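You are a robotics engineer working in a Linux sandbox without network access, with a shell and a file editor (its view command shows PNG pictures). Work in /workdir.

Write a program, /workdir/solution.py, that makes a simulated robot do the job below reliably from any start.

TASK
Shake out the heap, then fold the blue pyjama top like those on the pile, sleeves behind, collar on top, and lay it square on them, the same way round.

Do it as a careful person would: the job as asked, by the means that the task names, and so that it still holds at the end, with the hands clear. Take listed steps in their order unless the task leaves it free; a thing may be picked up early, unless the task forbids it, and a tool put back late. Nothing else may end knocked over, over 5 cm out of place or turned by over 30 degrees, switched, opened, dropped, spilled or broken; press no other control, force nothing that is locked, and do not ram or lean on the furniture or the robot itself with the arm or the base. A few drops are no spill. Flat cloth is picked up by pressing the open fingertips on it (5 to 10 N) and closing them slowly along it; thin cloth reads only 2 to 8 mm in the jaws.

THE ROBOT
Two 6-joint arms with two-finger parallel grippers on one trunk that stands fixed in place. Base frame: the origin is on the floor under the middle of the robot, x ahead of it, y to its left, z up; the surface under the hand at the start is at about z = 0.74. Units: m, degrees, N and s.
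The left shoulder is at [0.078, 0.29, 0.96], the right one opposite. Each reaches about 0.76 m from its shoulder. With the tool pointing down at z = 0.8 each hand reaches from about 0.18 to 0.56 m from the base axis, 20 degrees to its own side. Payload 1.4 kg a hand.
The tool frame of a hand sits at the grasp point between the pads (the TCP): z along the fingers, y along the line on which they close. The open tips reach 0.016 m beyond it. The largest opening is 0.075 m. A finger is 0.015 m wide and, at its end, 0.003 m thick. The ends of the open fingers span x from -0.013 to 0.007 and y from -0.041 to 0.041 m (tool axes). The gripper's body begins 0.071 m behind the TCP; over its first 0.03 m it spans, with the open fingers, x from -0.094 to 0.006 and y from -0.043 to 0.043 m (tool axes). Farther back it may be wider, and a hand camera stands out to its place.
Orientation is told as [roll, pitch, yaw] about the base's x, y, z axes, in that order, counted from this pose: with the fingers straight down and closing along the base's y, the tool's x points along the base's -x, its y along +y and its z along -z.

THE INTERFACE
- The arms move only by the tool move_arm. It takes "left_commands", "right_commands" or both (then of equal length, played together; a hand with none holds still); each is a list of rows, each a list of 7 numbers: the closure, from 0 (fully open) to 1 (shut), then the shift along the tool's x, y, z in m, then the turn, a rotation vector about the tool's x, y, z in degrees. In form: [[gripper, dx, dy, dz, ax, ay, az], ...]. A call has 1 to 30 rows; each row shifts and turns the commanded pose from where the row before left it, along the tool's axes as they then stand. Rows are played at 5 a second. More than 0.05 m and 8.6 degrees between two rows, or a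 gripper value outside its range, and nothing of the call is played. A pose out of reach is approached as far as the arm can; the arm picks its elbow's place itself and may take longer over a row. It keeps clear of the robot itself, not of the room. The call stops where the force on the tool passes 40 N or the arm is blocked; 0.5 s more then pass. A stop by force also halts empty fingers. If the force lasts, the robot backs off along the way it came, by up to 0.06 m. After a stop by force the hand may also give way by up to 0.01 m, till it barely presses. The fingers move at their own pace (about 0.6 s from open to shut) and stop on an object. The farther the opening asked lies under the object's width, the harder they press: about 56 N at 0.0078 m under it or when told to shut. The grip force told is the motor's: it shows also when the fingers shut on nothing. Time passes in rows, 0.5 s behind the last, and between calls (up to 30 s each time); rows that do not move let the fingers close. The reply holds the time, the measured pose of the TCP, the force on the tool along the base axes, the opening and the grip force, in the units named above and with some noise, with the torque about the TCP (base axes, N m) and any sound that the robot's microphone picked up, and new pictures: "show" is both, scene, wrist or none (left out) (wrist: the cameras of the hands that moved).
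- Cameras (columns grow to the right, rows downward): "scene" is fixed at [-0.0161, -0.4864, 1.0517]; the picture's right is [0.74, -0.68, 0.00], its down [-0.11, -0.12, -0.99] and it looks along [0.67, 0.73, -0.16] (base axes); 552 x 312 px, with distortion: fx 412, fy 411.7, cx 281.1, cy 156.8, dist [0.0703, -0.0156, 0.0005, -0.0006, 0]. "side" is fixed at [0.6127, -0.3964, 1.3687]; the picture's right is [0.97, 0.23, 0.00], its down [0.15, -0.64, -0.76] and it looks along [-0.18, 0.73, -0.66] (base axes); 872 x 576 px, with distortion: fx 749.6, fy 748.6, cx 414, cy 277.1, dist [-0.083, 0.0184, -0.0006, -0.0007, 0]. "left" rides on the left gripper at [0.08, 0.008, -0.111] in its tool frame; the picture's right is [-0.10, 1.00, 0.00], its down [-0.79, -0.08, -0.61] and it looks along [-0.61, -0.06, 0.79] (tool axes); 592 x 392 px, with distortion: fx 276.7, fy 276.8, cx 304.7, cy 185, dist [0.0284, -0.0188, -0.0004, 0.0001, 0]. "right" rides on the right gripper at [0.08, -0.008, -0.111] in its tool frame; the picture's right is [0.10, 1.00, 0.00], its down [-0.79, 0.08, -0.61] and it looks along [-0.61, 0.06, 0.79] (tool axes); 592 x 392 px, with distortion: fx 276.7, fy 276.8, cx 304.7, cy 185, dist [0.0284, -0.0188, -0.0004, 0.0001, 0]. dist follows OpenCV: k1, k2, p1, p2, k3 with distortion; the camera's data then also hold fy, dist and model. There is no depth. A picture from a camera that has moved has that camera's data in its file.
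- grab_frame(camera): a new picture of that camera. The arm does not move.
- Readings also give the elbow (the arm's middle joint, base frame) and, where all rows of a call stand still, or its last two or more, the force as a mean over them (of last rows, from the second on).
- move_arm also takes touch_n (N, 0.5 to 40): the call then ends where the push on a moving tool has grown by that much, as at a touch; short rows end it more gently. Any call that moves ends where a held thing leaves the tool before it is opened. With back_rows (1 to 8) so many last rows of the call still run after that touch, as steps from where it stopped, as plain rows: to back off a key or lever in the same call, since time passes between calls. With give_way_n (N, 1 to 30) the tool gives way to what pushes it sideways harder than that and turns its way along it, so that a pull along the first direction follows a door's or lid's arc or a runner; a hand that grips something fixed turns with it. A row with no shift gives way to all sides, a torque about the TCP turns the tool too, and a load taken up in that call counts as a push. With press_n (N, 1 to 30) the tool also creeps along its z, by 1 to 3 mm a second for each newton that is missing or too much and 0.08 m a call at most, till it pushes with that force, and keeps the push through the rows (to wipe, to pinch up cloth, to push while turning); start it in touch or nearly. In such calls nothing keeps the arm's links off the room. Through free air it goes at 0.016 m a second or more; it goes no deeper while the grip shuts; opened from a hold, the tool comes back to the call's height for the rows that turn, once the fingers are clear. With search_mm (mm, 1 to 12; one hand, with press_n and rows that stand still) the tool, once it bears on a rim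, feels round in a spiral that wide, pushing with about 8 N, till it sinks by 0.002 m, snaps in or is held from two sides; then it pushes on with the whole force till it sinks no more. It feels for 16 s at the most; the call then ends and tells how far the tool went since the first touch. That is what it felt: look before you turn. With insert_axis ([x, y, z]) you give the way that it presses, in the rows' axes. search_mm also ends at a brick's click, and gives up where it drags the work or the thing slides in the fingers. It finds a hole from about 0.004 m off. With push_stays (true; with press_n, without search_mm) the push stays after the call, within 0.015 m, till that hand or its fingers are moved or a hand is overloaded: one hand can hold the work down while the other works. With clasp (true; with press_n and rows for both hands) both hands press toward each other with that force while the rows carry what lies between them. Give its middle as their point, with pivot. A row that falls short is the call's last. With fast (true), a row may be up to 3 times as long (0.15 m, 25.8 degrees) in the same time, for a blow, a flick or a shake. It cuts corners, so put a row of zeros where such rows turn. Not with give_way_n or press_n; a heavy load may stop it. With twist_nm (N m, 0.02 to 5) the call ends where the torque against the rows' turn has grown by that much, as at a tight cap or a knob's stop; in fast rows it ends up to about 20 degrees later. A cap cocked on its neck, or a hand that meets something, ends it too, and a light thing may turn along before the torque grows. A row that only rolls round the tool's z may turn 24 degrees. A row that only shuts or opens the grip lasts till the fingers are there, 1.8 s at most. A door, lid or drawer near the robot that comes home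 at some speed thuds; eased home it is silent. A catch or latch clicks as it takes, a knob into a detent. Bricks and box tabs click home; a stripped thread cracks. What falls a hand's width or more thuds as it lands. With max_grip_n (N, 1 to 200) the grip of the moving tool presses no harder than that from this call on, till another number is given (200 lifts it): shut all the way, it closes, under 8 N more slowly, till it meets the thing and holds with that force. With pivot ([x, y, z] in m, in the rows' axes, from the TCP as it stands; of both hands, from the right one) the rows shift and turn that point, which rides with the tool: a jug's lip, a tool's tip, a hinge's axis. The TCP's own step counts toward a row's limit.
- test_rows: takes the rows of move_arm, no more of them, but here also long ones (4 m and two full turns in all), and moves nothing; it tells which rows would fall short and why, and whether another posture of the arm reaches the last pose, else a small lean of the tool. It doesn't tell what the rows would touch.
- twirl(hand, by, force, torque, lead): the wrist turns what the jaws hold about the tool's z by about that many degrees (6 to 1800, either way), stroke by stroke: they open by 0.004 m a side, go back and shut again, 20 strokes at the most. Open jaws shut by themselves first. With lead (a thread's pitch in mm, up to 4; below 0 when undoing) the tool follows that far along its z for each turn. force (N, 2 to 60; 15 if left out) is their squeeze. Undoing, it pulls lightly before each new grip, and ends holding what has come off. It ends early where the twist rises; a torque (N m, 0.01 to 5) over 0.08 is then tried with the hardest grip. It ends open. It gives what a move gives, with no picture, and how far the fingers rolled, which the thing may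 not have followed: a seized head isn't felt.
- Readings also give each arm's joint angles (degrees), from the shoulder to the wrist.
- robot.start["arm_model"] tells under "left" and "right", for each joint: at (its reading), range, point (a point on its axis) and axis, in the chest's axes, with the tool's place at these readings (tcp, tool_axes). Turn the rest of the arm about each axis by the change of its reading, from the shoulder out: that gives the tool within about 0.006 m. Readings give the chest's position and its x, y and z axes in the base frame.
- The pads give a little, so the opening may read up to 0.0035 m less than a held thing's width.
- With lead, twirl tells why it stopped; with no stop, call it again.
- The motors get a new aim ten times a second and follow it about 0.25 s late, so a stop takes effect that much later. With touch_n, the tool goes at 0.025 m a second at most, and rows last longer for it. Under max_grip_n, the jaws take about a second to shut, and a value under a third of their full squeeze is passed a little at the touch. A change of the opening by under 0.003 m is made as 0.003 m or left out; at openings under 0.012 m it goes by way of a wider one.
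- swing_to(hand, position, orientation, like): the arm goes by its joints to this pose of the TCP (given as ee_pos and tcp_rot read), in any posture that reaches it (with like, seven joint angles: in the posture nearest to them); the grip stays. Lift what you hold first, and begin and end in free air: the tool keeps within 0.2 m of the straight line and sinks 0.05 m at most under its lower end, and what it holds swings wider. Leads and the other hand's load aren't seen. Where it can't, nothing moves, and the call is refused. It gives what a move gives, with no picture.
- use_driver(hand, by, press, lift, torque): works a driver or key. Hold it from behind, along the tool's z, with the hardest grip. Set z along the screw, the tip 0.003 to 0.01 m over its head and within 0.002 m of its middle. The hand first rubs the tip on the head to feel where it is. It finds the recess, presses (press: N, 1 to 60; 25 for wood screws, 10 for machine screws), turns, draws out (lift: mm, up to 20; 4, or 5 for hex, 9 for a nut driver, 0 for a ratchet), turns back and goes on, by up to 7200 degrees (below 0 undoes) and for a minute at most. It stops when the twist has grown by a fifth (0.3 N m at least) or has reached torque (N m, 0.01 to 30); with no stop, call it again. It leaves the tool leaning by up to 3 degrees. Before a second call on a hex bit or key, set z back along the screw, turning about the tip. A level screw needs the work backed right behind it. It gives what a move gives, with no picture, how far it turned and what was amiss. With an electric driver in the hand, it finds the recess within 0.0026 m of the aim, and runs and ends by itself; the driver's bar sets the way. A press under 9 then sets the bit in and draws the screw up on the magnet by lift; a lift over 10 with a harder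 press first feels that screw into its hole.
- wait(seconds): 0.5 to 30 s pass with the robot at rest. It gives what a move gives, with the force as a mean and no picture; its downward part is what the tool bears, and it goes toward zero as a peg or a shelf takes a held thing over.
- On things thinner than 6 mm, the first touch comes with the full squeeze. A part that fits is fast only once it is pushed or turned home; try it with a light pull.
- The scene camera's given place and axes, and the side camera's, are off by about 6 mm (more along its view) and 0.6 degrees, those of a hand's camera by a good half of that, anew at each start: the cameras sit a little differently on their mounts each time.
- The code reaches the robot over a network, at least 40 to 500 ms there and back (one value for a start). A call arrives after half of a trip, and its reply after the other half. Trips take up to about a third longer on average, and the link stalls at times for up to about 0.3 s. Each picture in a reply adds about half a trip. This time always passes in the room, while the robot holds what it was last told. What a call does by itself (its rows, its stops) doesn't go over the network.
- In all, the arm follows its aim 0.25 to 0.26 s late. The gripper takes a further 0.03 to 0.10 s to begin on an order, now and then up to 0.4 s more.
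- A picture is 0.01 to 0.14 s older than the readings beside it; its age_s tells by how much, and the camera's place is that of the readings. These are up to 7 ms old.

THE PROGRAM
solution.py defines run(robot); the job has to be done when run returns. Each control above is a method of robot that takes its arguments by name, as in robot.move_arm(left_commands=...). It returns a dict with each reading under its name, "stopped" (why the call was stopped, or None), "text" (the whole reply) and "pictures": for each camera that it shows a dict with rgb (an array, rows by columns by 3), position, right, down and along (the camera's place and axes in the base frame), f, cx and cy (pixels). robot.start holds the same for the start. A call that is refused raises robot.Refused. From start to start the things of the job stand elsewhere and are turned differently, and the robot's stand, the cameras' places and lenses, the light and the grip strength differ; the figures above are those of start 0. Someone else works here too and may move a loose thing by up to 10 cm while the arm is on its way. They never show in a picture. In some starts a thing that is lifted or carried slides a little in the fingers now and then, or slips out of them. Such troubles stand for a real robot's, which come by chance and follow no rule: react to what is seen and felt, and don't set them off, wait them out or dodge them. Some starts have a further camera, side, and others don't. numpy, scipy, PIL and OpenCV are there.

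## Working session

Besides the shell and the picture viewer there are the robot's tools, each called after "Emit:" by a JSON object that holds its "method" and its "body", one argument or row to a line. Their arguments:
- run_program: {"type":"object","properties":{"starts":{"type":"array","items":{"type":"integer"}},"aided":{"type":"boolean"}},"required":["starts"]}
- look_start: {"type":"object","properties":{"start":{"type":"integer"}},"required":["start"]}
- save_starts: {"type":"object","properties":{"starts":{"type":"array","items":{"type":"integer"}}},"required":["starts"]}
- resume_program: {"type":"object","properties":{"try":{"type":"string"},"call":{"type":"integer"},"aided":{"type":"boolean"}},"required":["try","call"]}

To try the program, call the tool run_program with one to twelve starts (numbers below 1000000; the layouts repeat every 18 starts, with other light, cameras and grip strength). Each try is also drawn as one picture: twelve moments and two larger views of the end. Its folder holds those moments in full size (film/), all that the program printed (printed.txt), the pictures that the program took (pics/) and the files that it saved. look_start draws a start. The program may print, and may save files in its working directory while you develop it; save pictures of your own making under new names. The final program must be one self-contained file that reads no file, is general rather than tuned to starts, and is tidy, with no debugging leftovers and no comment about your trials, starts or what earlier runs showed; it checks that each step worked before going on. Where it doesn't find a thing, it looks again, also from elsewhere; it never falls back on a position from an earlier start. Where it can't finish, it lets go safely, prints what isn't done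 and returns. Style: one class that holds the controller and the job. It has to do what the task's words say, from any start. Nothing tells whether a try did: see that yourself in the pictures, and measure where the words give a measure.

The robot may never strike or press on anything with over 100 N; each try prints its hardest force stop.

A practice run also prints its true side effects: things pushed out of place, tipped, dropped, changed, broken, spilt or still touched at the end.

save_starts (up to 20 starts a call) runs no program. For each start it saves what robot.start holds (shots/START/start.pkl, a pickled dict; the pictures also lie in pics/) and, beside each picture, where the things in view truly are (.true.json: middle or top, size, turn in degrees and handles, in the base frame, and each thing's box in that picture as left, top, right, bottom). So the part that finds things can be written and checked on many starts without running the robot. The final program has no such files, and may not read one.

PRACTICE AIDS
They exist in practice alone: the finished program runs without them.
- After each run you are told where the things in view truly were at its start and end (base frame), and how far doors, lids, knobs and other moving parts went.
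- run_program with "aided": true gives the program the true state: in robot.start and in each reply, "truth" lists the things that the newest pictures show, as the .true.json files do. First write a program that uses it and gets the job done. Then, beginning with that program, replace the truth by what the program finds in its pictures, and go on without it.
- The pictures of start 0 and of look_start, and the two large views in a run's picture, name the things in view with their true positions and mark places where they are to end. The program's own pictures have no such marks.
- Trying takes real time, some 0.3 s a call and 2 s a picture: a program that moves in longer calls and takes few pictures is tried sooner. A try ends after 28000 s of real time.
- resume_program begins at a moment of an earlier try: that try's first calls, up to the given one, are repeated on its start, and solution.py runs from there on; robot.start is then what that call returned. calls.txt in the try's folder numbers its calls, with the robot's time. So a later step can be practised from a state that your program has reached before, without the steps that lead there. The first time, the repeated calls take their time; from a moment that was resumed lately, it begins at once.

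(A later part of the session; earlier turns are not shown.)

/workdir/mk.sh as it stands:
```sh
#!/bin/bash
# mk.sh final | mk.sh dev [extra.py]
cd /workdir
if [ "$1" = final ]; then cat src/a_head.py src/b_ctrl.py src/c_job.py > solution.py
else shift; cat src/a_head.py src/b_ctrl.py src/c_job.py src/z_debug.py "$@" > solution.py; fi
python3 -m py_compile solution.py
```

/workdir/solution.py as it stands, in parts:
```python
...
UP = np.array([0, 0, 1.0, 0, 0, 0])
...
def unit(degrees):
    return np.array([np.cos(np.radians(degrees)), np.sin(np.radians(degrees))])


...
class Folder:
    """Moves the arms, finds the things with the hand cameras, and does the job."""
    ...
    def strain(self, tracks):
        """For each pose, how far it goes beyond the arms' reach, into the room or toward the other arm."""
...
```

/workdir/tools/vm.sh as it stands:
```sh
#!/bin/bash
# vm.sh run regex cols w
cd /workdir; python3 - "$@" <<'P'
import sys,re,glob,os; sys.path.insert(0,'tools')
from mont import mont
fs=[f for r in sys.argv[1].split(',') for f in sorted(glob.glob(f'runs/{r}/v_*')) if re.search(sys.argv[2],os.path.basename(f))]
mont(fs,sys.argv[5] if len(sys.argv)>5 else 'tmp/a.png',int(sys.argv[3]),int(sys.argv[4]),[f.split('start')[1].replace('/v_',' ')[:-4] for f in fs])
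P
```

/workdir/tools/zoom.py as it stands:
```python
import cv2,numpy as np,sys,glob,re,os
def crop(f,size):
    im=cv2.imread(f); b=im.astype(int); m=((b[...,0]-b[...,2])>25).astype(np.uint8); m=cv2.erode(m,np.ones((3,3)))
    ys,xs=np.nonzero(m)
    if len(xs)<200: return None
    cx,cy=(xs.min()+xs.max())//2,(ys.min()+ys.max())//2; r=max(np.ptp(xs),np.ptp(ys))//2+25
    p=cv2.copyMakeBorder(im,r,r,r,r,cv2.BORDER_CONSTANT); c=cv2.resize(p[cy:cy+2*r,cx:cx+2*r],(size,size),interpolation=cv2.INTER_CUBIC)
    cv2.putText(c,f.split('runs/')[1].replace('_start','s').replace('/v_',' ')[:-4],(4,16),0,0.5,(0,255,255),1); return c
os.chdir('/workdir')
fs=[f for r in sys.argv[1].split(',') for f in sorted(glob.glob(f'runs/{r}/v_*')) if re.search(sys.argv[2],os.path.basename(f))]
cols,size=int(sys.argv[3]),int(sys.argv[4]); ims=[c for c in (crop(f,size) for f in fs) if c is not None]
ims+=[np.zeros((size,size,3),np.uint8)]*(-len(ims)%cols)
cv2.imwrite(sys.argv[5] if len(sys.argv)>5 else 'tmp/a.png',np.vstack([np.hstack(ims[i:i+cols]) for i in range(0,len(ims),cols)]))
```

```bash
cd /workdir; cut -c1-330 runs/012_start14/log.txt; python3 tools/zoom.py 012_start14 '_(pinched|half|hang|turned|span.*|inner.*|far|laying|laid|done)_' 6 330
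```

```text
#1 95s pinch n14 |l [0.348 0.077 0.801] [-32.  43.  -0.] e[-6.  2. -2.] F1 w60.0 |r [0.482 0.    0.808] [-30.   8.   1.] e[-3.  4.  5.] F-0 w60.0
   near left d[ 6.7 -3.9] agrees 1.00
   near right d[-2.1  1.8] agrees 0.89
#2 97s pinch n3 |l [0.355 0.074 0.759] [-32.  43.  -0.] e[-5.  2. -2.] F3 w60.0 |r [0.478 0.    0.768] [-30.   7.   0.] e[-5.  2.  7.] F1 w60.0
#3 98s pinch n1 |l [0.359 0.071 0.753] [-32.  44.  -0.] e[ 2. -2.  2.] F3 w60.0 |r [0.482 0.    0.751] [-31.   8.  -0.] e[-1.  2. -0.] F3 w60.0
#4 100s pinch n6 |l [0.365 0.068 0.752] [-31.  45.  -0.] e[0. 0. 3.] F5 w60.0 T0.05 lean-0.3 |r [ 0.481 -0.     0.75 ] [-31.   8.  -0.] e[0. 0. 3.] F10 w60.0 T-0.12 lean-0.1
#5 104s pinch n5 |l [0.372 0.065 0.751] [-31.  46.   0.] e[0. 0. 3.] F9 w4.7 T-0.04 lean0.4 |r [0.486 0.002 0.749] [-32.   8.   1.] e[0. 0. 3.] F9 w4.5 T0.06 lean1.0
{'left': array([  0.361,   0.071,   0.743, -31.045,  44.   ,   0.   ]), 'right': array([  0.483,  -0.002,   0.743, -31.045,   8.   ,   0.   ])} {'left': array([  0.372,   0.065,   0.751, -31.029,  46.431,   0.369]), 'right': array([  0.486,   0.002,   0.749, -31.535,   7.916,   0.959])}
{'left': (np.float64(-182.01942215501586), np.float64(46.43098130508987), 0), 'right': (np.float64(-182.52559193121832), np.float64(7.915728018012045), 0)} 0.12973538137185223
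  TELL 6 pinched hem gap 0.047 [[0.294, -0.112, 0.742], [0.339, -0.127, 0.742], [0.418, 0.166, 0.741], [0.53, 0.103, 0.746]] neck [0.517, 0.206, 0.743] top 0.777 corners [[0.411, -0.165, 0.748], [0.593, 0.166, 0.745], [0.444, 0.236, 0.75], [0.257, -0.075, 0.751]]
#7 107s carry n7 |l [0.366 0.069 0.867] [-31.  55.  -0.] e[-6.  4. -3.] F-3 w4.7 |r [ 0.483 -0.002  0.861] [-30.  -3.  12.] e[-3. -4. -9.] F-2 w4.5
  TELL 8 half hem gap 0.042 [[0.323, -0.051, 0.742], [0.36, -0.07, 0.742], [0.384, 0.107, 0.741], [0.502, 0.058, 0.759]] neck [0.484, 0.157, 0.745] top 0.883 corners [[0.425, -0.117, 0.747], [0.558, 0.123, 0.745], [0.414, 0.187, 0.747], [0.284, -0.011, 0.746]]
#9 111s carry n7 |l [0.367 0.071 0.995] [-31.  56.  -1.] e[-6.  6. -5.] F-2 w4.7 |r [ 0.481 -0.001  0.989] [-31.   3.  22.] e[ -4.  -3. -11.] F2 w4.5
  TELL 10 hang hem gap 0.075 [[0.375, 0.033, 0.801], [0.443, 0.006, 0.786], [0.397, 0.039, 0.816], [0.458, 0.028, 0.841]] neck [0.432, 0.058, 0.791] top 1.011 corners [[0.459, -0.044, 0.805], [0.528, 0.039, 0.798], [0.378, 0.115, 0.809], [0.326, 0.054, 0.815]]
#11 116s carry n15 |l [0.414 0.071 0.997] [-87.  44.   0.] e[-6.  6. -3.] F0 w4.5 |r [ 0.416 -0.064  0.994] [-87.  -6.   3.] e[-4.  1. -6.] F1 w4.5
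  TELL 12 turned hem gap 0.079 [[0.392, 0.046, 0.797], [0.4, -0.033, 0.794], [0.399, 0.026, 0.821], [0.418, -0.009, 0.83]] neck [0.436, 0.004, 0.793] top 1.011 corners [[0.381, -0.078, 0.807], [0.481, -0.076, 0.803], [0.42, 0.115, 0.824], [0.361, 0.074, 0.814]]
#13 118s carry n1 |l [0.413 0.075 0.996] [-88.  44.   0.] e[-7.  5. -4.] F1 w4.5 |r [ 0.416 -0.069  0.993] [-88.  -6.   2.] e[-4.  1. -7.] F1 w4.5
  TELL 14 span0.01 hem gap 0.085 [[0.395, 0.048, 0.797], [0.4, -0.037, 0.794], [0.401, 0.022, 0.82], [0.418, -0.005, 0.83]] neck [0.433, 0.004, 0.793] top 1.01 corners [[0.37, -0.076, 0.81], [0.478, -0.076, 0.802], [0.426, 0.117, 0.824], [0.36, 0.072, 0.813]]
#15 121s carry n1 |l [0.415 0.077 0.999] [-89.  45.   1.] e[-5.  2. -1.] F-0 w4.5 |r [ 0.415 -0.073  0.994] [-89.  -7.   2.] e[-5.  2. -6.] F2 w4.5
  TELL 16 span0.02 hem gap 0.086 [[0.397, 0.05, 0.8], [0.399, -0.036, 0.795], [0.401, 0.022, 0.823], [0.416, -0.003, 0.832]] neck [0.43, 0.006, 0.796] top 1.012 corners [[0.369, -0.077, 0.811], [0.471, -0.082, 0.816], [0.43, 0.118, 0.827], [0.362, 0.075, 0.817]]
#17 124s carry n3 |l [0.412 0.074 0.995] [-89.  49.   0.] e[-8.  4. -5.] F2 w4.5 |r [ 0.416 -0.071  0.993] [-90. -13.   1.] e[-4. -1. -7.] F1 w4.5
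  TELL 18 innerup hem gap 0.081 [[0.393, 0.04, 0.797], [0.403, -0.04, 0.796], [0.398, 0.018, 0.822], [0.415, -0.011, 0.831]] neck [0.427, -0.005, 0.794] top 1.012 corners [[0.383, -0.083, 0.809], [0.48, -0.077, 0.806], [0.426, 0.109, 0.821], [0.359, 0.066, 0.813]]
#19 127s carry n4 |l [0.414 0.072 1.   ] [-90.  40.   1.] e[-6.  2.  0.] F-2 w4.5 |r [ 0.417 -0.07   0.996] [-89. -11.   2.] e[-3.  0. -4.] F-3 w4.5
  TELL 20 innerdown hem gap 0.095 [[0.396, 0.057, 0.799], [0.406, -0.037, 0.8], [0.402, 0.021, 0.827], [0.417, 0.007, 0.827]] neck [0.433, 0.0, 0.799] top 1.015 corners [[0.385, -0.081, 0.812], [0.485, -0.072, 0.808], [0.439, 0.118, 0.83], [0.366, 0.077, 0.816]]
#21 130s carry n7 |l [0.541 0.073 0.998] [-89.  30.  15.] e[-9.  3. -2.] F3 w4.5 |r [ 0.547 -0.071  0.996] [-88. -13.  15.] e[-3. -1. -4.] F-2 w4.5
  TELL 22 far hem gap 0.119 [[0.528, 0.08, 0.793], [0.541, -0.038, 0.799], [0.536, 0.02, 0.826], [0.544, 0.031, 0.816]] neck [0.564, -0.004, 0.799] top 1.013 corners [[0.519, -0.084, 0.813], [0.623, -0.069, 0.812], [0.567, 0.122, 0.829], [0.491, 0.083, 0.808]]
#23 135s carry n16 |l [0.42  0.072 0.826] [-90.  43.  24.] e[-10.   2.  -4.] F2 w4.5 |r [ 0.422 -0.073  0.821] [-88.  -8.  24.] e[-8. -3. -9.] F-1 w4.3
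  TELL 24 laying hem gap 0.112 [[0.517, 0.072, 0.743], [0.521, -0.04, 0.744], [0.497, 0.01, 0.743], [0.519, 0.027, 0.742]] neck [0.558, -0.001, 0.742] top 0.837 corners [[0.419, -0.086, 0.807], [0.586, -0.07, 0.745], [0.518, 0.129, 0.747], [0.402, 0.084, 0.786]]
#25 138s carry n8 |l [0.337 0.069 0.767] [-90.  43.  25.] e[-8. -1. -1.] F4 w4.5 |r [ 0.341 -0.073  0.762] [-86. -17.  24.] e[-4. -3. -6.] F1 w4.3
  TELL 26 laid hem gap 0.116 [[0.498, 0.079, 0.746], [0.505, -0.037, 0.745], [0.48, 0.015, 0.743], [0.491, 0.032, 0.744]] neck [0.529, 0.008, 0.742] top 0.78 corners [[0.344, -0.085, 0.764], [0.537, -0.084, 0.76], [0.483, 0.138, 0.749], [0.331, 0.081, 0.77]]
#27 140s release n1 |l [0.338 0.071 0.766] [-90.  43.  25.] e[-7.  2. -2.] F1 w41.5 |r [ 0.341 -0.072  0.762] [-86. -17.  25.] e[-4. -2. -6.] F2 w41.3
#28 143s release n7 |l [0.312 0.07  0.878] [-89.  44.  27.] e[-3. -0. -0.] F-2 w41.5 |r [ 0.318 -0.069  0.875] [-86. -20.  27.] e[ 3.  1. -3.] F-2 w41.3
#29 148s  n24 |l [0.245 0.254 0.984] [-3.  6.  3.] e[-5.  4. -6.] F-2 w41.5 |r [ 0.246 -0.247  0.984] [-4. -2.  3.] e[-4.  3. -6.] F-1 w41.3
  TELL 30 done hem gap 0.116 [[0.498, 0.079, 0.745], [0.505, -0.037, 0.745], [0.48, 0.015, 0.743], [0.491, 0.033, 0.744]] neck [0.531, 0.009, 0.742] top 0.779 corners [[0.327, -0.079, 0.759], [0.539, -0.083, 0.757], [0.483, 0.139, 0.749], [0.316, 0.07, 0.758]]
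```

View /workdir/tmp/a.png

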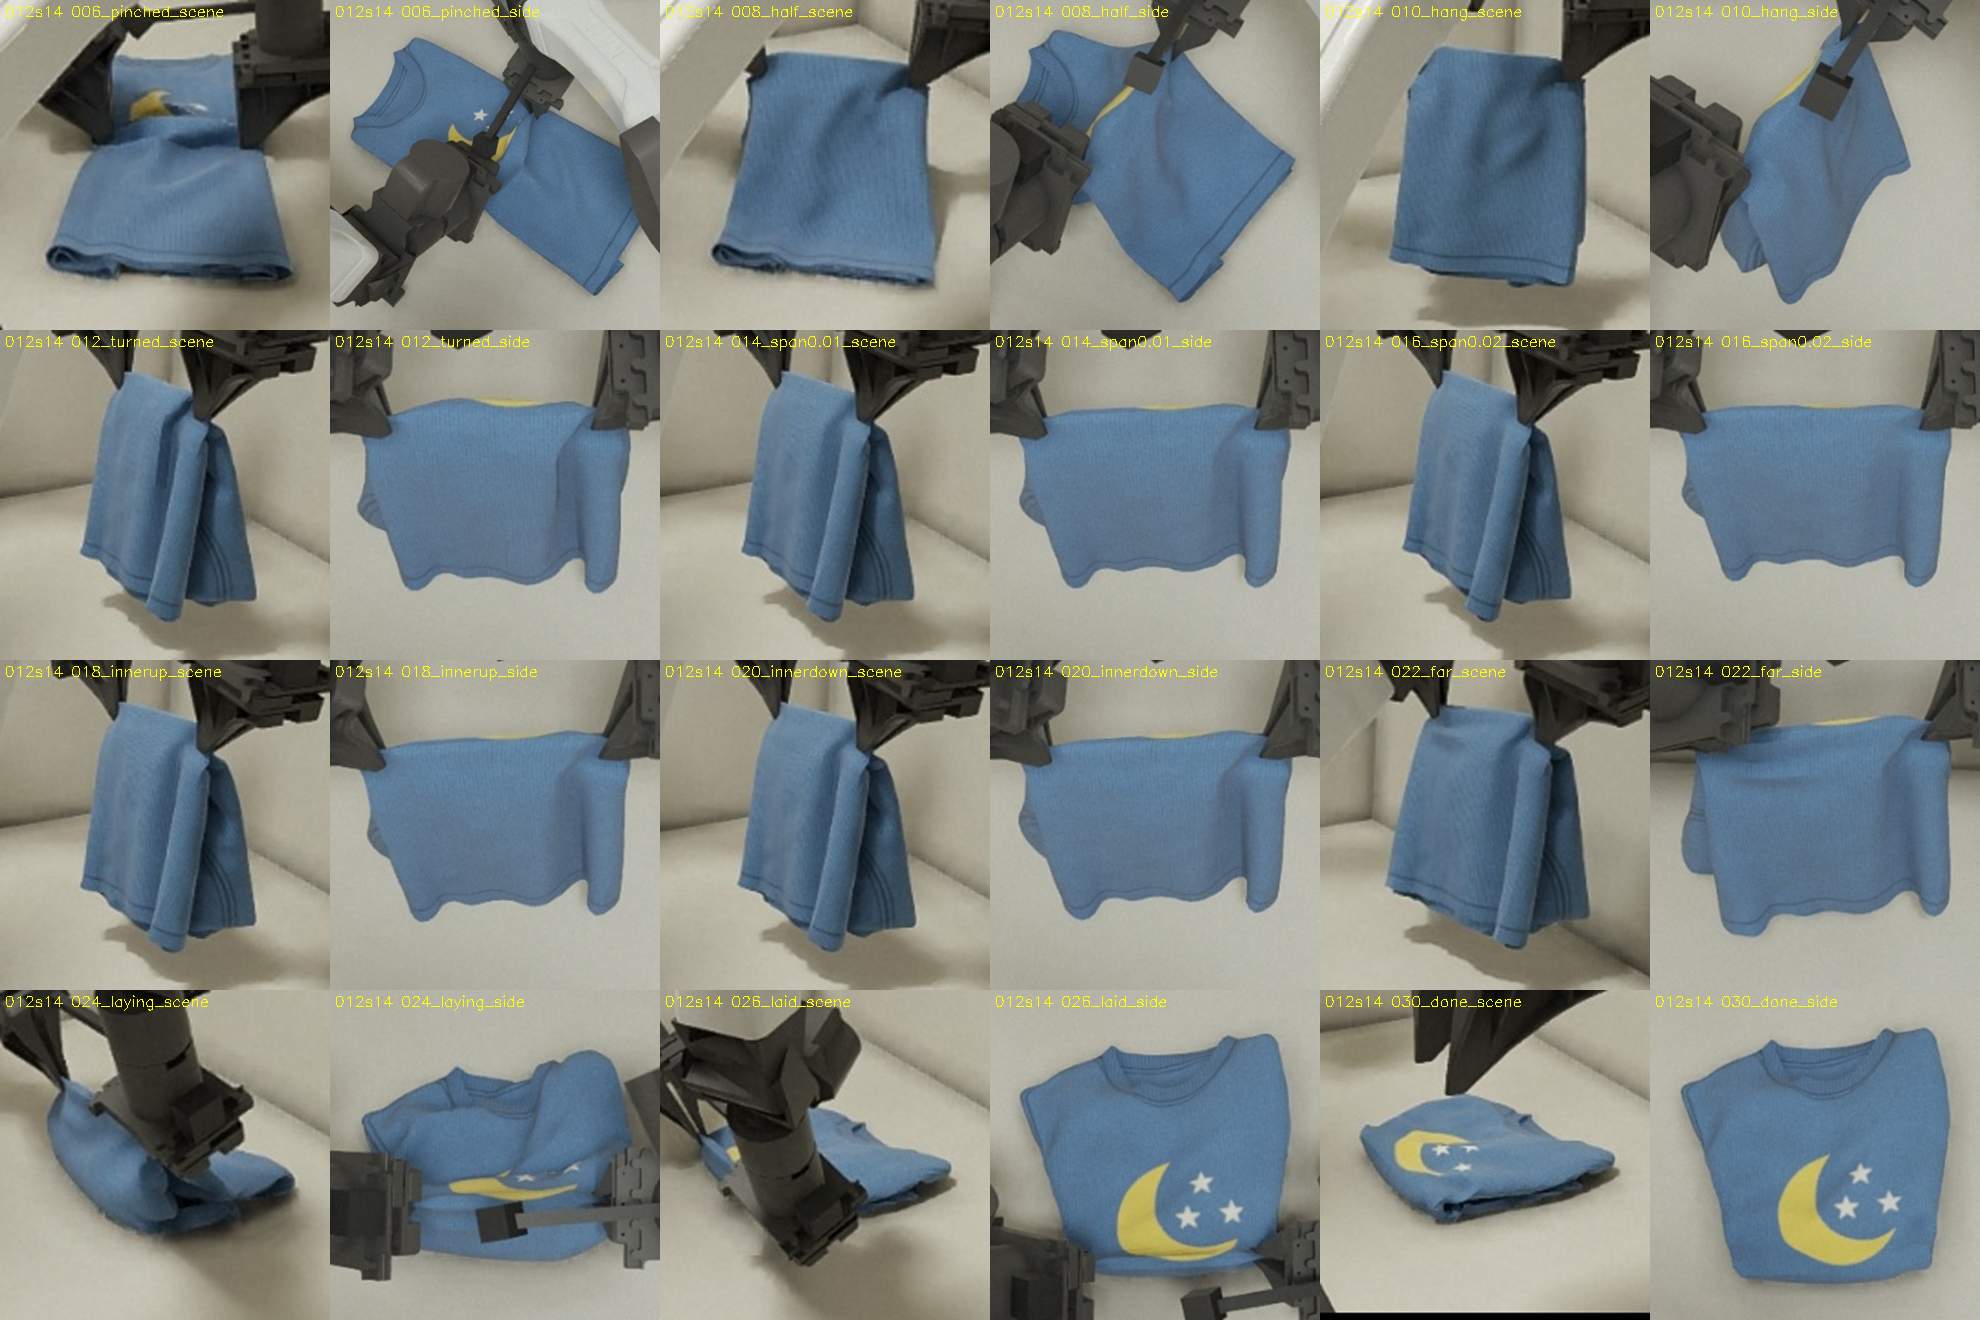

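```bash
cd /workdir && ./mk.sh final && cat > tmp/f.py <<'P'
import sys; sys.path.insert(0,'/workdir')
import numpy as np, solution as S
from solution import *
np.set_printoptions(precision=3,suppress=True,linewidth=200)
F=Folder.__new__(Folder); F.wall=0.66; F.left_wall=0.39; F.right_wall=-0.7; F.pile=None
F.aim={'left':np.array([.3,.3,1,0,0,0.]),'right':np.array([.3,-.3,1,0,0,0.])}
for M in ((0.40,0.04),(0.42,0.0),(0.42,0.07),(0.46,0.04)):
  for th in (30,45,58,70,90):
    out=f'M{M} th{th}:'
    for half in (0.045,):
      for flip in (0,180):
        n=unit(th+90); tl,tr=[g.ravel() for g in np.meshgrid(np.arange(10,47,2),np.arange(-44,47,2))]
        L=np.c_[np.tile(np.r_[M+half*n,0.743,th-90],(len(tl),1)),tl,0*tl]; R=np.c_[np.tile(np.r_[M-half*n,0.743,th-90+flip],(len(tl),1)),tr,0*tl]
        c=sum((F.strain({'left':L+h*UP,'right':R+h*UP})**2).sum(-1) for h in (0,0.04)); k=c.argmin(); ok=c<20
        out+=f'  flip{flip}: cost {c[k]:.0f} tl {tl[k]} tr {tr[k]} n_ok {ok.sum()}'
    print(out)
P
python3 tmp/f.py; tools/vm.sh 010_start24 '_0(1[89]|2[0-9]|30)_(pinch|carry|release|see)' 4 480; sed -n 18,48p runs/010_start24/log.txt | cut -c1-300 | sed 's/out of reach, approached as far as the arm can//'
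```

```text
M(0.4, 0.04) th30:  flip0: cost 0 tl 20 tr -36 n_ok 87  flip180: cost 0 tl 44 tr 32 n_ok 55
M(0.4, 0.04) th45:  flip0: cost 0 tl 26 tr -32 n_ok 58  flip180: cost 0 tl 44 tr 32 n_ok 45
M(0.4, 0.04) th58:  flip0: cost 356 tl 46 tr -12 n_ok 0  flip180: cost 105 tl 46 tr 26 n_ok 0
M(0.4, 0.04) th70:  flip0: cost 2076 tl 46 tr -2 n_ok 0  flip180: cost 2931 tl 46 tr 14 n_ok 0
M(0.4, 0.04) th90:  flip0: cost 3569 tl 46 tr 6 n_ok 0  flip180: cost 19382 tl 46 tr -4 n_ok 0
M(0.42, 0.0) th30:  flip0: cost 0 tl 20 tr -36 n_ok 87  flip180: cost 0 tl 44 tr 32 n_ok 55
M(0.42, 0.0) th45:  flip0: cost 0 tl 32 tr -28 n_ok 35  flip180: cost 0 tl 44 tr 32 n_ok 21
M(0.42, 0.0) th58:  flip0: cost 303 tl 46 tr -12 n_ok 0  flip180: cost 943 tl 46 tr 22 n_ok 0
M(0.42, 0.0) th70:  flip0: cost 1663 tl 46 tr -4 n_ok 0  flip180: cost 5907 tl 46 tr 14 n_ok 0
M(0.42, 0.0) th90:  flip0: cost 3156 tl 46 tr 4 n_ok 0  flip180: cost 26954 tl 46 tr -6 n_ok 0
M(0.42, 0.07) th30:  flip0: cost 0 tl 20 tr -36 n_ok 87  flip180: cost 0 tl 44 tr 32 n_ok 55
M(0.42, 0.07) th45:  flip0: cost 620 tl 46 tr -10 n_ok 0  flip180: cost 164 tl 46 tr 26 n_ok 0
M(0.42, 0.07) th58:  flip0: cost 4167 tl 46 tr 8 n_ok 0  flip180: cost 2973 tl 46 tr 14 n_ok 0
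M(0.42, 0.07) th70:  flip0: cost 4933 tl 46 tr 14 n_ok 0  flip180: cost 5759 tl 46 tr 8 n_ok 0
M(0.42, 0.07) th90:  flip0: cost 5343 tl 46 tr 16 n_ok 0  flip180: cost 18463 tl 46 tr -4 n_ok 0
M(0.46, 0.04) th30:  flip0: cost 0 tl 28 tr -30 n_ok 58  flip180: cost 0 tl 44 tr 32 n_ok 55
M(0.46, 0.04) th45:  flip0: cost 4406 tl 46 tr 6 n_ok 0  flip180: cost 2801 tl 46 tr 14 n_ok 0
M(0.46, 0.04) th58:  flip0: cost 5520 tl 46 tr 16 n_ok 0  flip180: cost 6478 tl 46 tr -4 n_ok 0
M(0.46, 0.04) th70:  flip0: cost 5883 tl 46 tr 18 n_ok 0  flip180: cost 7151 tl 46 tr -4 n_ok 0
M(0.46, 0.04) th90:  flip0: cost 6084 tl 46 tr 18 n_ok 0  flip180: cost 26279 tl 46 tr -4 n_ok 0
#10 35s pinch n1 |r [0.212 0.149 0.811] [ -8. -22.   1.] e[0. 0. 0.] F-1 w60.0 STOP None [('right hand ', 'row 1 (row 1: joint 4 at its end (1 is at the shoulder); short by 0.018 m and 2.0 degrees)')]
#11 36s pinch n1 |r [0.207 0.153 0.806] [ -9. -23.   0.] e[0. 0. 0.] F1 w60.0 STOP None [('right hand ', 'row 1 (row 1: joint 4 at its end (1 is at the shoulder); short by 0.009 m and 1.0 degrees)')]
   near right d[-0.1  0.9] agrees 0.81
#12 38s pinch n3 |r [0.206 0.163 0.76 ] [ -9. -24.   0.] e[-0.  1.  2.] F1 w60.0
#13 39s pinch n1 |r [0.206 0.162 0.748] [ -9. -24.  -0.] e[-2.  0.  0.] F2 w60.0
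#14 41s pinch n6 |r [0.196 0.161 0.746] [-10. -27.  -1.] e[0. 0. 3.] F7 w60.0 T0.13 lean-0.6
#15 46s pinch n5 |r [0.187 0.163 0.746] [-10. -29.  -0.] e[0. 0. 3.] F9 w4.1 T0.01 lean-0.2
#16 48s sfold n4 |r [0.22  0.151 0.764] [-11. -26.  26.] e[  6. -11. -21.] F-2 w3.8
#17 51s pinch n8 |l [0.569 0.183 0.799] [ 2. 23.  0.] e[-4.  1. -1.] F2 w60.0
   near left d[-44.6   4.3] agrees 0.89
#18 53s pinch n4 |l [0.525 0.189 0.753] [ 2. 23.  0.] e[-3.  2. -5.] F-3 w60.0
#19 54s pinch n1 |l [0.526 0.188 0.749] [ 3. 24.  0.] e[-0.  1.  1.] F-1 w60.0
#20 56s pinch n6 |l [0.535 0.186 0.74 ] [ 4. 25. -0.] e[0. 0. 3.] F9 w60.0 T0.09 lean-0.1
#21 60s pinch n5 |l [0.543 0.186 0.74 ] [ 4. 26. -1.] e[0. 0. 3.] F9 w4.6 T0.00 lean-0.6
#22 67s carry n27 |l [0.448 0.186 1.104] [ 52.  32. -17.] e[-13.  -2.  -6.] F3 w4.6 |r [ 0.301 -0.088  1.094] [55. 24. -3.] e[ 11.  -2. -16.] F2 w3.8
#23 72s sfold n7 |l [0.45  0.188 1.102] [ 53.  33. -17.] e[-11.  -0.  -8.] F-1 w4.6 |r [ 0.304 -0.085  1.096] [56. 25. -3.] e[ 15.   0. -14.] F-3 w3.8
#24 74s carry n5 |l [0.39  0.225 1.095] [ 57.  27. -15.] e[-11.  -0.  -5.] F2 w4.6 |r [ 0.244 -0.048  1.087] [58. 23. -2.] e[ 14.   1. -13.] F1 w3.8
#25 79s carry n15 |l [0.528 0.149 0.948] [58. 16. -6.] e[-0.  4.  3.] F-2 w4.6 |r [ 0.351 -0.131  0.945] [56. -0.  2.] e[-6. -3.  0.] F0 w3.8
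#26 82s carry n5 |l [0.57  0.119 0.897] [58. 18. -9.] e[ 0. -1. -1.] F-0 w4.6 |r [ 0.4   -0.154  0.895] [56. -0.  2.] e[ 1.  1. -3.] F0 w3.8
#27 87s carry n15 |l [0.431 0.204 0.754] [ 59.  15. -19.] e[-1. -2. -6.] F-2 w4.6 |r [ 0.259 -0.067  0.76 ] [ 59.  -2. -16.] e[-1.  1.  0.] F1 w3.8
#28 90s release n1 |l [0.433 0.204 0.755] [ 59.  15. -20.] e[ 1. -3. -5.] F-2 w41.5 |r [ 0.26  -0.067  0.76 ] [ 58.  -2. -17.] e[-1.  1. -0.] F1 w40.9
#29 93s release n7 |l [0.415 0.219 0.866] [ 59.  16. -21.] e[ 9. -3. -4.] F-2 w41.5 |r [ 0.24  -0.048  0.867] [ 58.  -2. -16.] e[ 5.  4. -3.] F-2 w40.9
#30 97s look_ove n13 |l [0.257 0.208 0.984] [ 3. -4. -2.] e[ 3. -6. -6.] F0 w0.0 |r [ 0.259 -0.126  0.986] [ 2. -3. -0.] e[ 6.  0. -4.] F1 w0.0
  SEE blue x=0.337 y=-0.140 z=0.746 heading=60.437 scale=0.987 left=0.111 left_slant=-0.026 right=0.072 right_slant=-0.001 seen=0.848 agrees=0.638 sticks_out=0.015 mid [0.446 0.054]
  TRUE centre=[0.409, 0.054, 0.752] neck=[0.51, 0.212, 0.742] [[0.25, -0.105, 0.742], [0.387, -0.136, 0.742]] neck seen [0.548 0.233]
#31 100s look_ove n4 |l [0.256 0.225 0.984] [-2. -3. -2.] e[0. 0. 0.] F2 w0.0 |r [ 0.259 -0.126  0.986] [ 2. -3. -0.] e[0. 0. 0.] F1 w0.0 STOP None [('right hand ', 'row 1 (row 1: joint 4 at its end (1 is at the shoulder); short by 0.019 m and 6.0 degree
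#32 103s look_ove n4 |l [0.253 0.29  0.991] [-23.  -3.  -0.] e[0. 0. 1.] F2 w0.0 |r [ 0.251 -0.053  0.99 ] [-21.  -4.   0.] e[-2. -3.  0.] F-1 w0.0
  SEE blue x=0.355 y=-0.184 z=0.746 heading=48.909 scale=0.998 left=0.191 left_slant=0.073 right=-0.006 right_slant=-0.106 seen=0.985 agrees=0.729 sticks_out=0.018 mid [ 0.503 -0.015]
  TRUE centre=[0.409, 0.054, 0.752] neck=[0.51, 0.212, 0.742] [[0.25, -0.105, 0.742], [0.387, -0.136, 0.742]] neck seen [0.64  0.142]
#33 107s look_ove n7 |l [0.253 0.273 0.99 ] [-18.  -3.   0.] e[0. 0. 0.] F-1 w0.0 |r [ 0.252 -0.06   0.989] [-20.  -4.   0.] e[0. 0. 0.] F1 w0.0 STOP None [('right hand ', 'row 1 (row 1: joint 4 at its end (1 is at the shoulder); short by 0.011 m and 3.0
#34 110s look_ove n7 |l [0.253 0.136 0.991] [23. -5.  1.] e[-0.  2.  1.] F-2 w0.0 |r [ 0.252 -0.203  0.99 ] [22. -4.  1.] e[-1.  3.  0.] F2 w0.0
```

View /workdir/tmp/a.png

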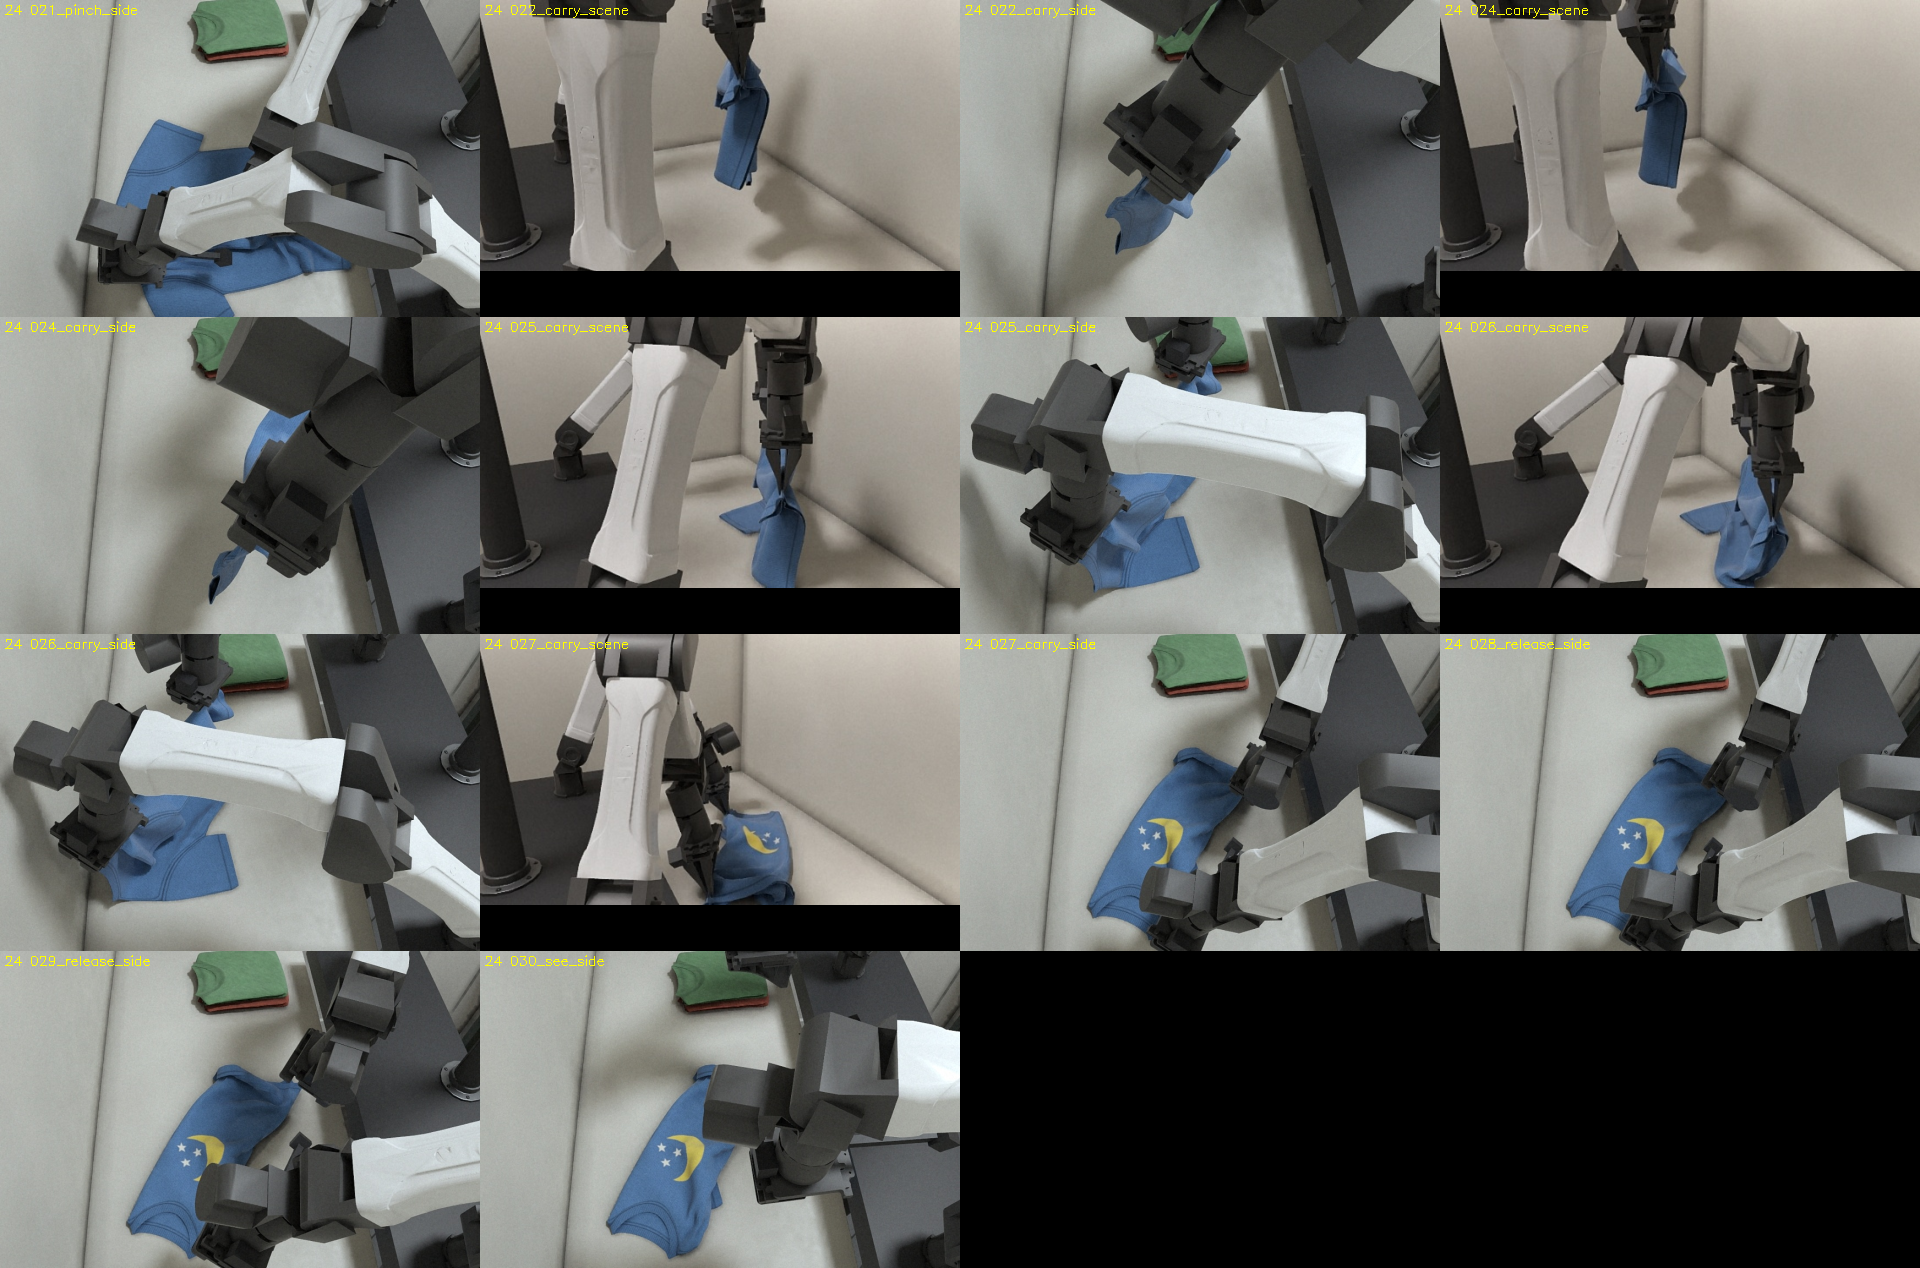

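```bash
cd /workdir && for s in 7 13 15 25 21 24 14 17; do echo "== $s"; grep "pinch n5" runs/010_start$s/log.txt | grep " T" | sed -E 's/e\[[^]]*\]//g' | cut -c1-190; grep TRUE runs/010_start$s/log.txt | tail -1 | cut -c1-150; done; which gcc cc clang g++; python3 -c "import numba" ; python3 -c "import mujoco"
```

```text
== 7
#12 36s pinch n5 |r [0.208 0.111 0.749] [  0. -23.  -0.]  F10 w5.1 T0.02 lean-0.3
#18 50s pinch n5 |l [0.583 0.111 0.743] [ 1. 28. -1.]  F9 w3.9 T0.00 lean-0.8
#33 99s pinch n5 |l [0.423 0.221 0.741] [91. -1.  1.]  F8 w4.3 T0.02 lean0.5 |r [ 0.428 -0.144  0.739] [91. -2.  1.]  F9 w3.9 T-0.05 lean0.7
#46 141s pinch n5 |r [0.421 0.046 0.744] [-1.  3. -0.]  F7 w4.7 T-0.05 lean-0.2
#52 154s pinch n5 |l [0.289 0.05  0.744] [-1.  6.  0.]  F10 w8.2 T0.01 lean0.0
  TRUE centre=[0.317, -0.386, 0.799] neck=[0.425, -0.371, 0.79] [[0.391, -0.37, 0.783], [0.419, -0.454, 0.792]] neck seen [ 0.415 -0.337]
== 13
#10 38s pinch n5 |r [0.274 0.136 0.751] [-1. -1.  0.]  F7 w4.6 T-0.02 lean0.0
#16 52s pinch n5 |l [0.651 0.12  0.748] [ 0. 33. -0.]  F9 w4.0 T0.05 lean-0.4
#28 102s pinch n5 |l [0.472 0.222 0.743] [92. -1. -1.]  F9 w3.9 T-0.03 lean-1.1 |r [ 0.456 -0.141  0.748] [92. -1.  1.]  F8 w3.7 T0.01 lean0.8
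#40 141s pinch n5 |r [0.468 0.053 0.753] [ 2. 14.  1.]  F8 w6.8 T0.02 lean0.6
#48 160s pinch n5 |l [0.333 0.045 0.751] [ 1. 23. -0.]  F10 w5.1 T-0.01 lean-0.3
  TRUE centre=[0.451, -0.393, 0.796] neck=[0.536, -0.355, 0.788] [[0.529, -0.273, 0.798], [0.571, -0.461, 0.778]] neck seen [ 0.536 -0.333]
== 15
#13 50s pinch n5 |r [0.258 0.178 0.751] [-17.  -7.   0.]  F8 w4.4 T0.02 lean0.4
#19 71s pinch n5 |l [0.621 0.173 0.741] [-0. 29.  0.]  F10 w3.9 T0.02 lean0.2
#31 130s pinch n5 |l [0.448 0.221 0.74 ] [91. -1.  1.]  F8 w4.1 T0.03 lean0.8 |r [ 0.467 -0.142  0.749] [90. -1. -0.]  F9 w3.7 T0.06 lean-0.2
#45 180s pinch n5 |r [0.447 0.043 0.751] [-0. 10. -1.]  F10 w2.2 T0.10 lean-1.2
#51 202s pinch n5 |l [0.319 0.051 0.744] [-1. 18.  1.]  F9 w6.0 T-0.06 lean0.7
  TRUE centre=[0.469, -0.331, 0.798] neck=[0.565, -0.319, 0.783] [[0.535, -0.231, 0.779], [0.572, -0.436, 0.795]] neck seen [ 0.574 -0.317]
== 25
#10 39s pinch n5 |r [0.216 0.114 0.754] [ -1. -22.  -0.]  F9 w4.4 T0.02 lean-0.1
#18 53s pinch n5 |l [0.582 0.11  0.749] [-0. 28. -0.]  F9 w4.2 T0.06 lean-0.5
#34 106s pinch n5 |l [0.39  0.075 0.754] [-28.  46.   0.]  F10 w6.2 T-0.11 lean0.4 |r [0.48  0.031 0.747] [-65. -10.  -1.]  F8 w4.7 T0.02 lean-0.7
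  TRUE centre=[0.334, -0.397, 0.797] neck=[0.433, -0.404, 0.788] [[0.438, -0.34, 0.793], [0.456, -0.498, 0.779]] neck seen [ 0.433 -0.401]
== 21
#12 39s pinch n5 |r [0.206 0.141 0.746] [ -3. -21.   0.]  F9 w4.3 T0.04 lean0.3
#18 52s pinch n5 |l [0.578 0.132 0.743] [-2. 31. -0.]  F10 w4.6 T-0.01 lean-0.1
#35 105s pinch n5 |l [0.392 0.075 0.742] [-26.  47.  -0.]  F10 w6.4 T-0.01 lean-0.3 |r [0.5   0.036 0.746] [ 9. 28.  2.]  F10 w4.2 T-0.03 lean2.2
  TRUE centre=[0.353, -0.404, 0.799] neck=[0.441, -0.425, 0.797] [[0.488, -0.329, 0.79], [0.402, -0.498, 0.763]] neck seen [ 0.455 -0.43 ]
== 24
#15 46s pinch n5 |r [0.187 0.163 0.746] [-10. -29.  -0.]  F9 w4.1 T0.01 lean-0.2
#21 60s pinch n5 |l [0.543 0.186 0.74 ] [ 4. 26. -1.]  F9 w4.6 T0.00 lean-0.6
#41 137s pinch n5 |l [0.369 0.083 0.738] [-30.  44.   0.]  F10 w0.0 T0.06 lean0.2 |r [0.494 0.032 0.744] [ 1. 32.  1.]  F9 w4.9 T-0.05 lean1.0
  TRUE centre=[0.333, -0.392, 0.771] yaw=-86.0  neck seen [ 0.406 -0.363]
== 14
#10 39s pinch n5 |r [0.26  0.033 0.747] [-2. -3.  1.]  F8 w4.3 T0.01 lean0.7
#18 52s pinch n5 |l [0.65  0.006 0.75 ] [-1. 44. -1.]  F8 w10.5 T-0.05 lean-1.0 STOP None [('left hand out of reach, approached as far as the arm can', 'row 4 (row 4: the arm is stretched; s
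  TRUE centre=[0.458, -0.477, 0.771] yaw=-110.0  neck seen [ 0.542 -0.516]
== 17
#11 46s pinch n5 STRAIN 20@((0), (0)) |r [0.208 0.277 0.761] [-38. -31.   3.]  F9 w4.1 T0.07 lean2.9
#17 62s pinch n5 STRAIN 25@((0), (8)) |l [0.634 0.218 0.754] [-2. 28.  0.]  F10 w4.4 T-0.07 lean0.3
  TRUE centre=[0.417, -0.326, 0.771] yaw=-123.0  neck seen [ 0.517 -0.435]which: no gcc in (/usr/local/sbin:/usr/local/bin:/usr/sbin:/usr/bin:/sbin:/bin)
which: no cc in (/usr/local/sbin:/usr/local/bin:/usr/sbin:/usr/bin:/sbin:/bin)
which: no clang in (/usr/local/sbin:/usr/local/bin:/usr/sbin:/usr/bin:/sbin:/bin)
which: no g++ in (/usr/local/sbin:/usr/local/bin:/usr/sbin:/usr/bin:/sbin:/bin)
Traceback (most recent call last):
  File "<string>", line 1, in <module>
    import numba
ModuleNotFoundError: No module named 'numba'
```

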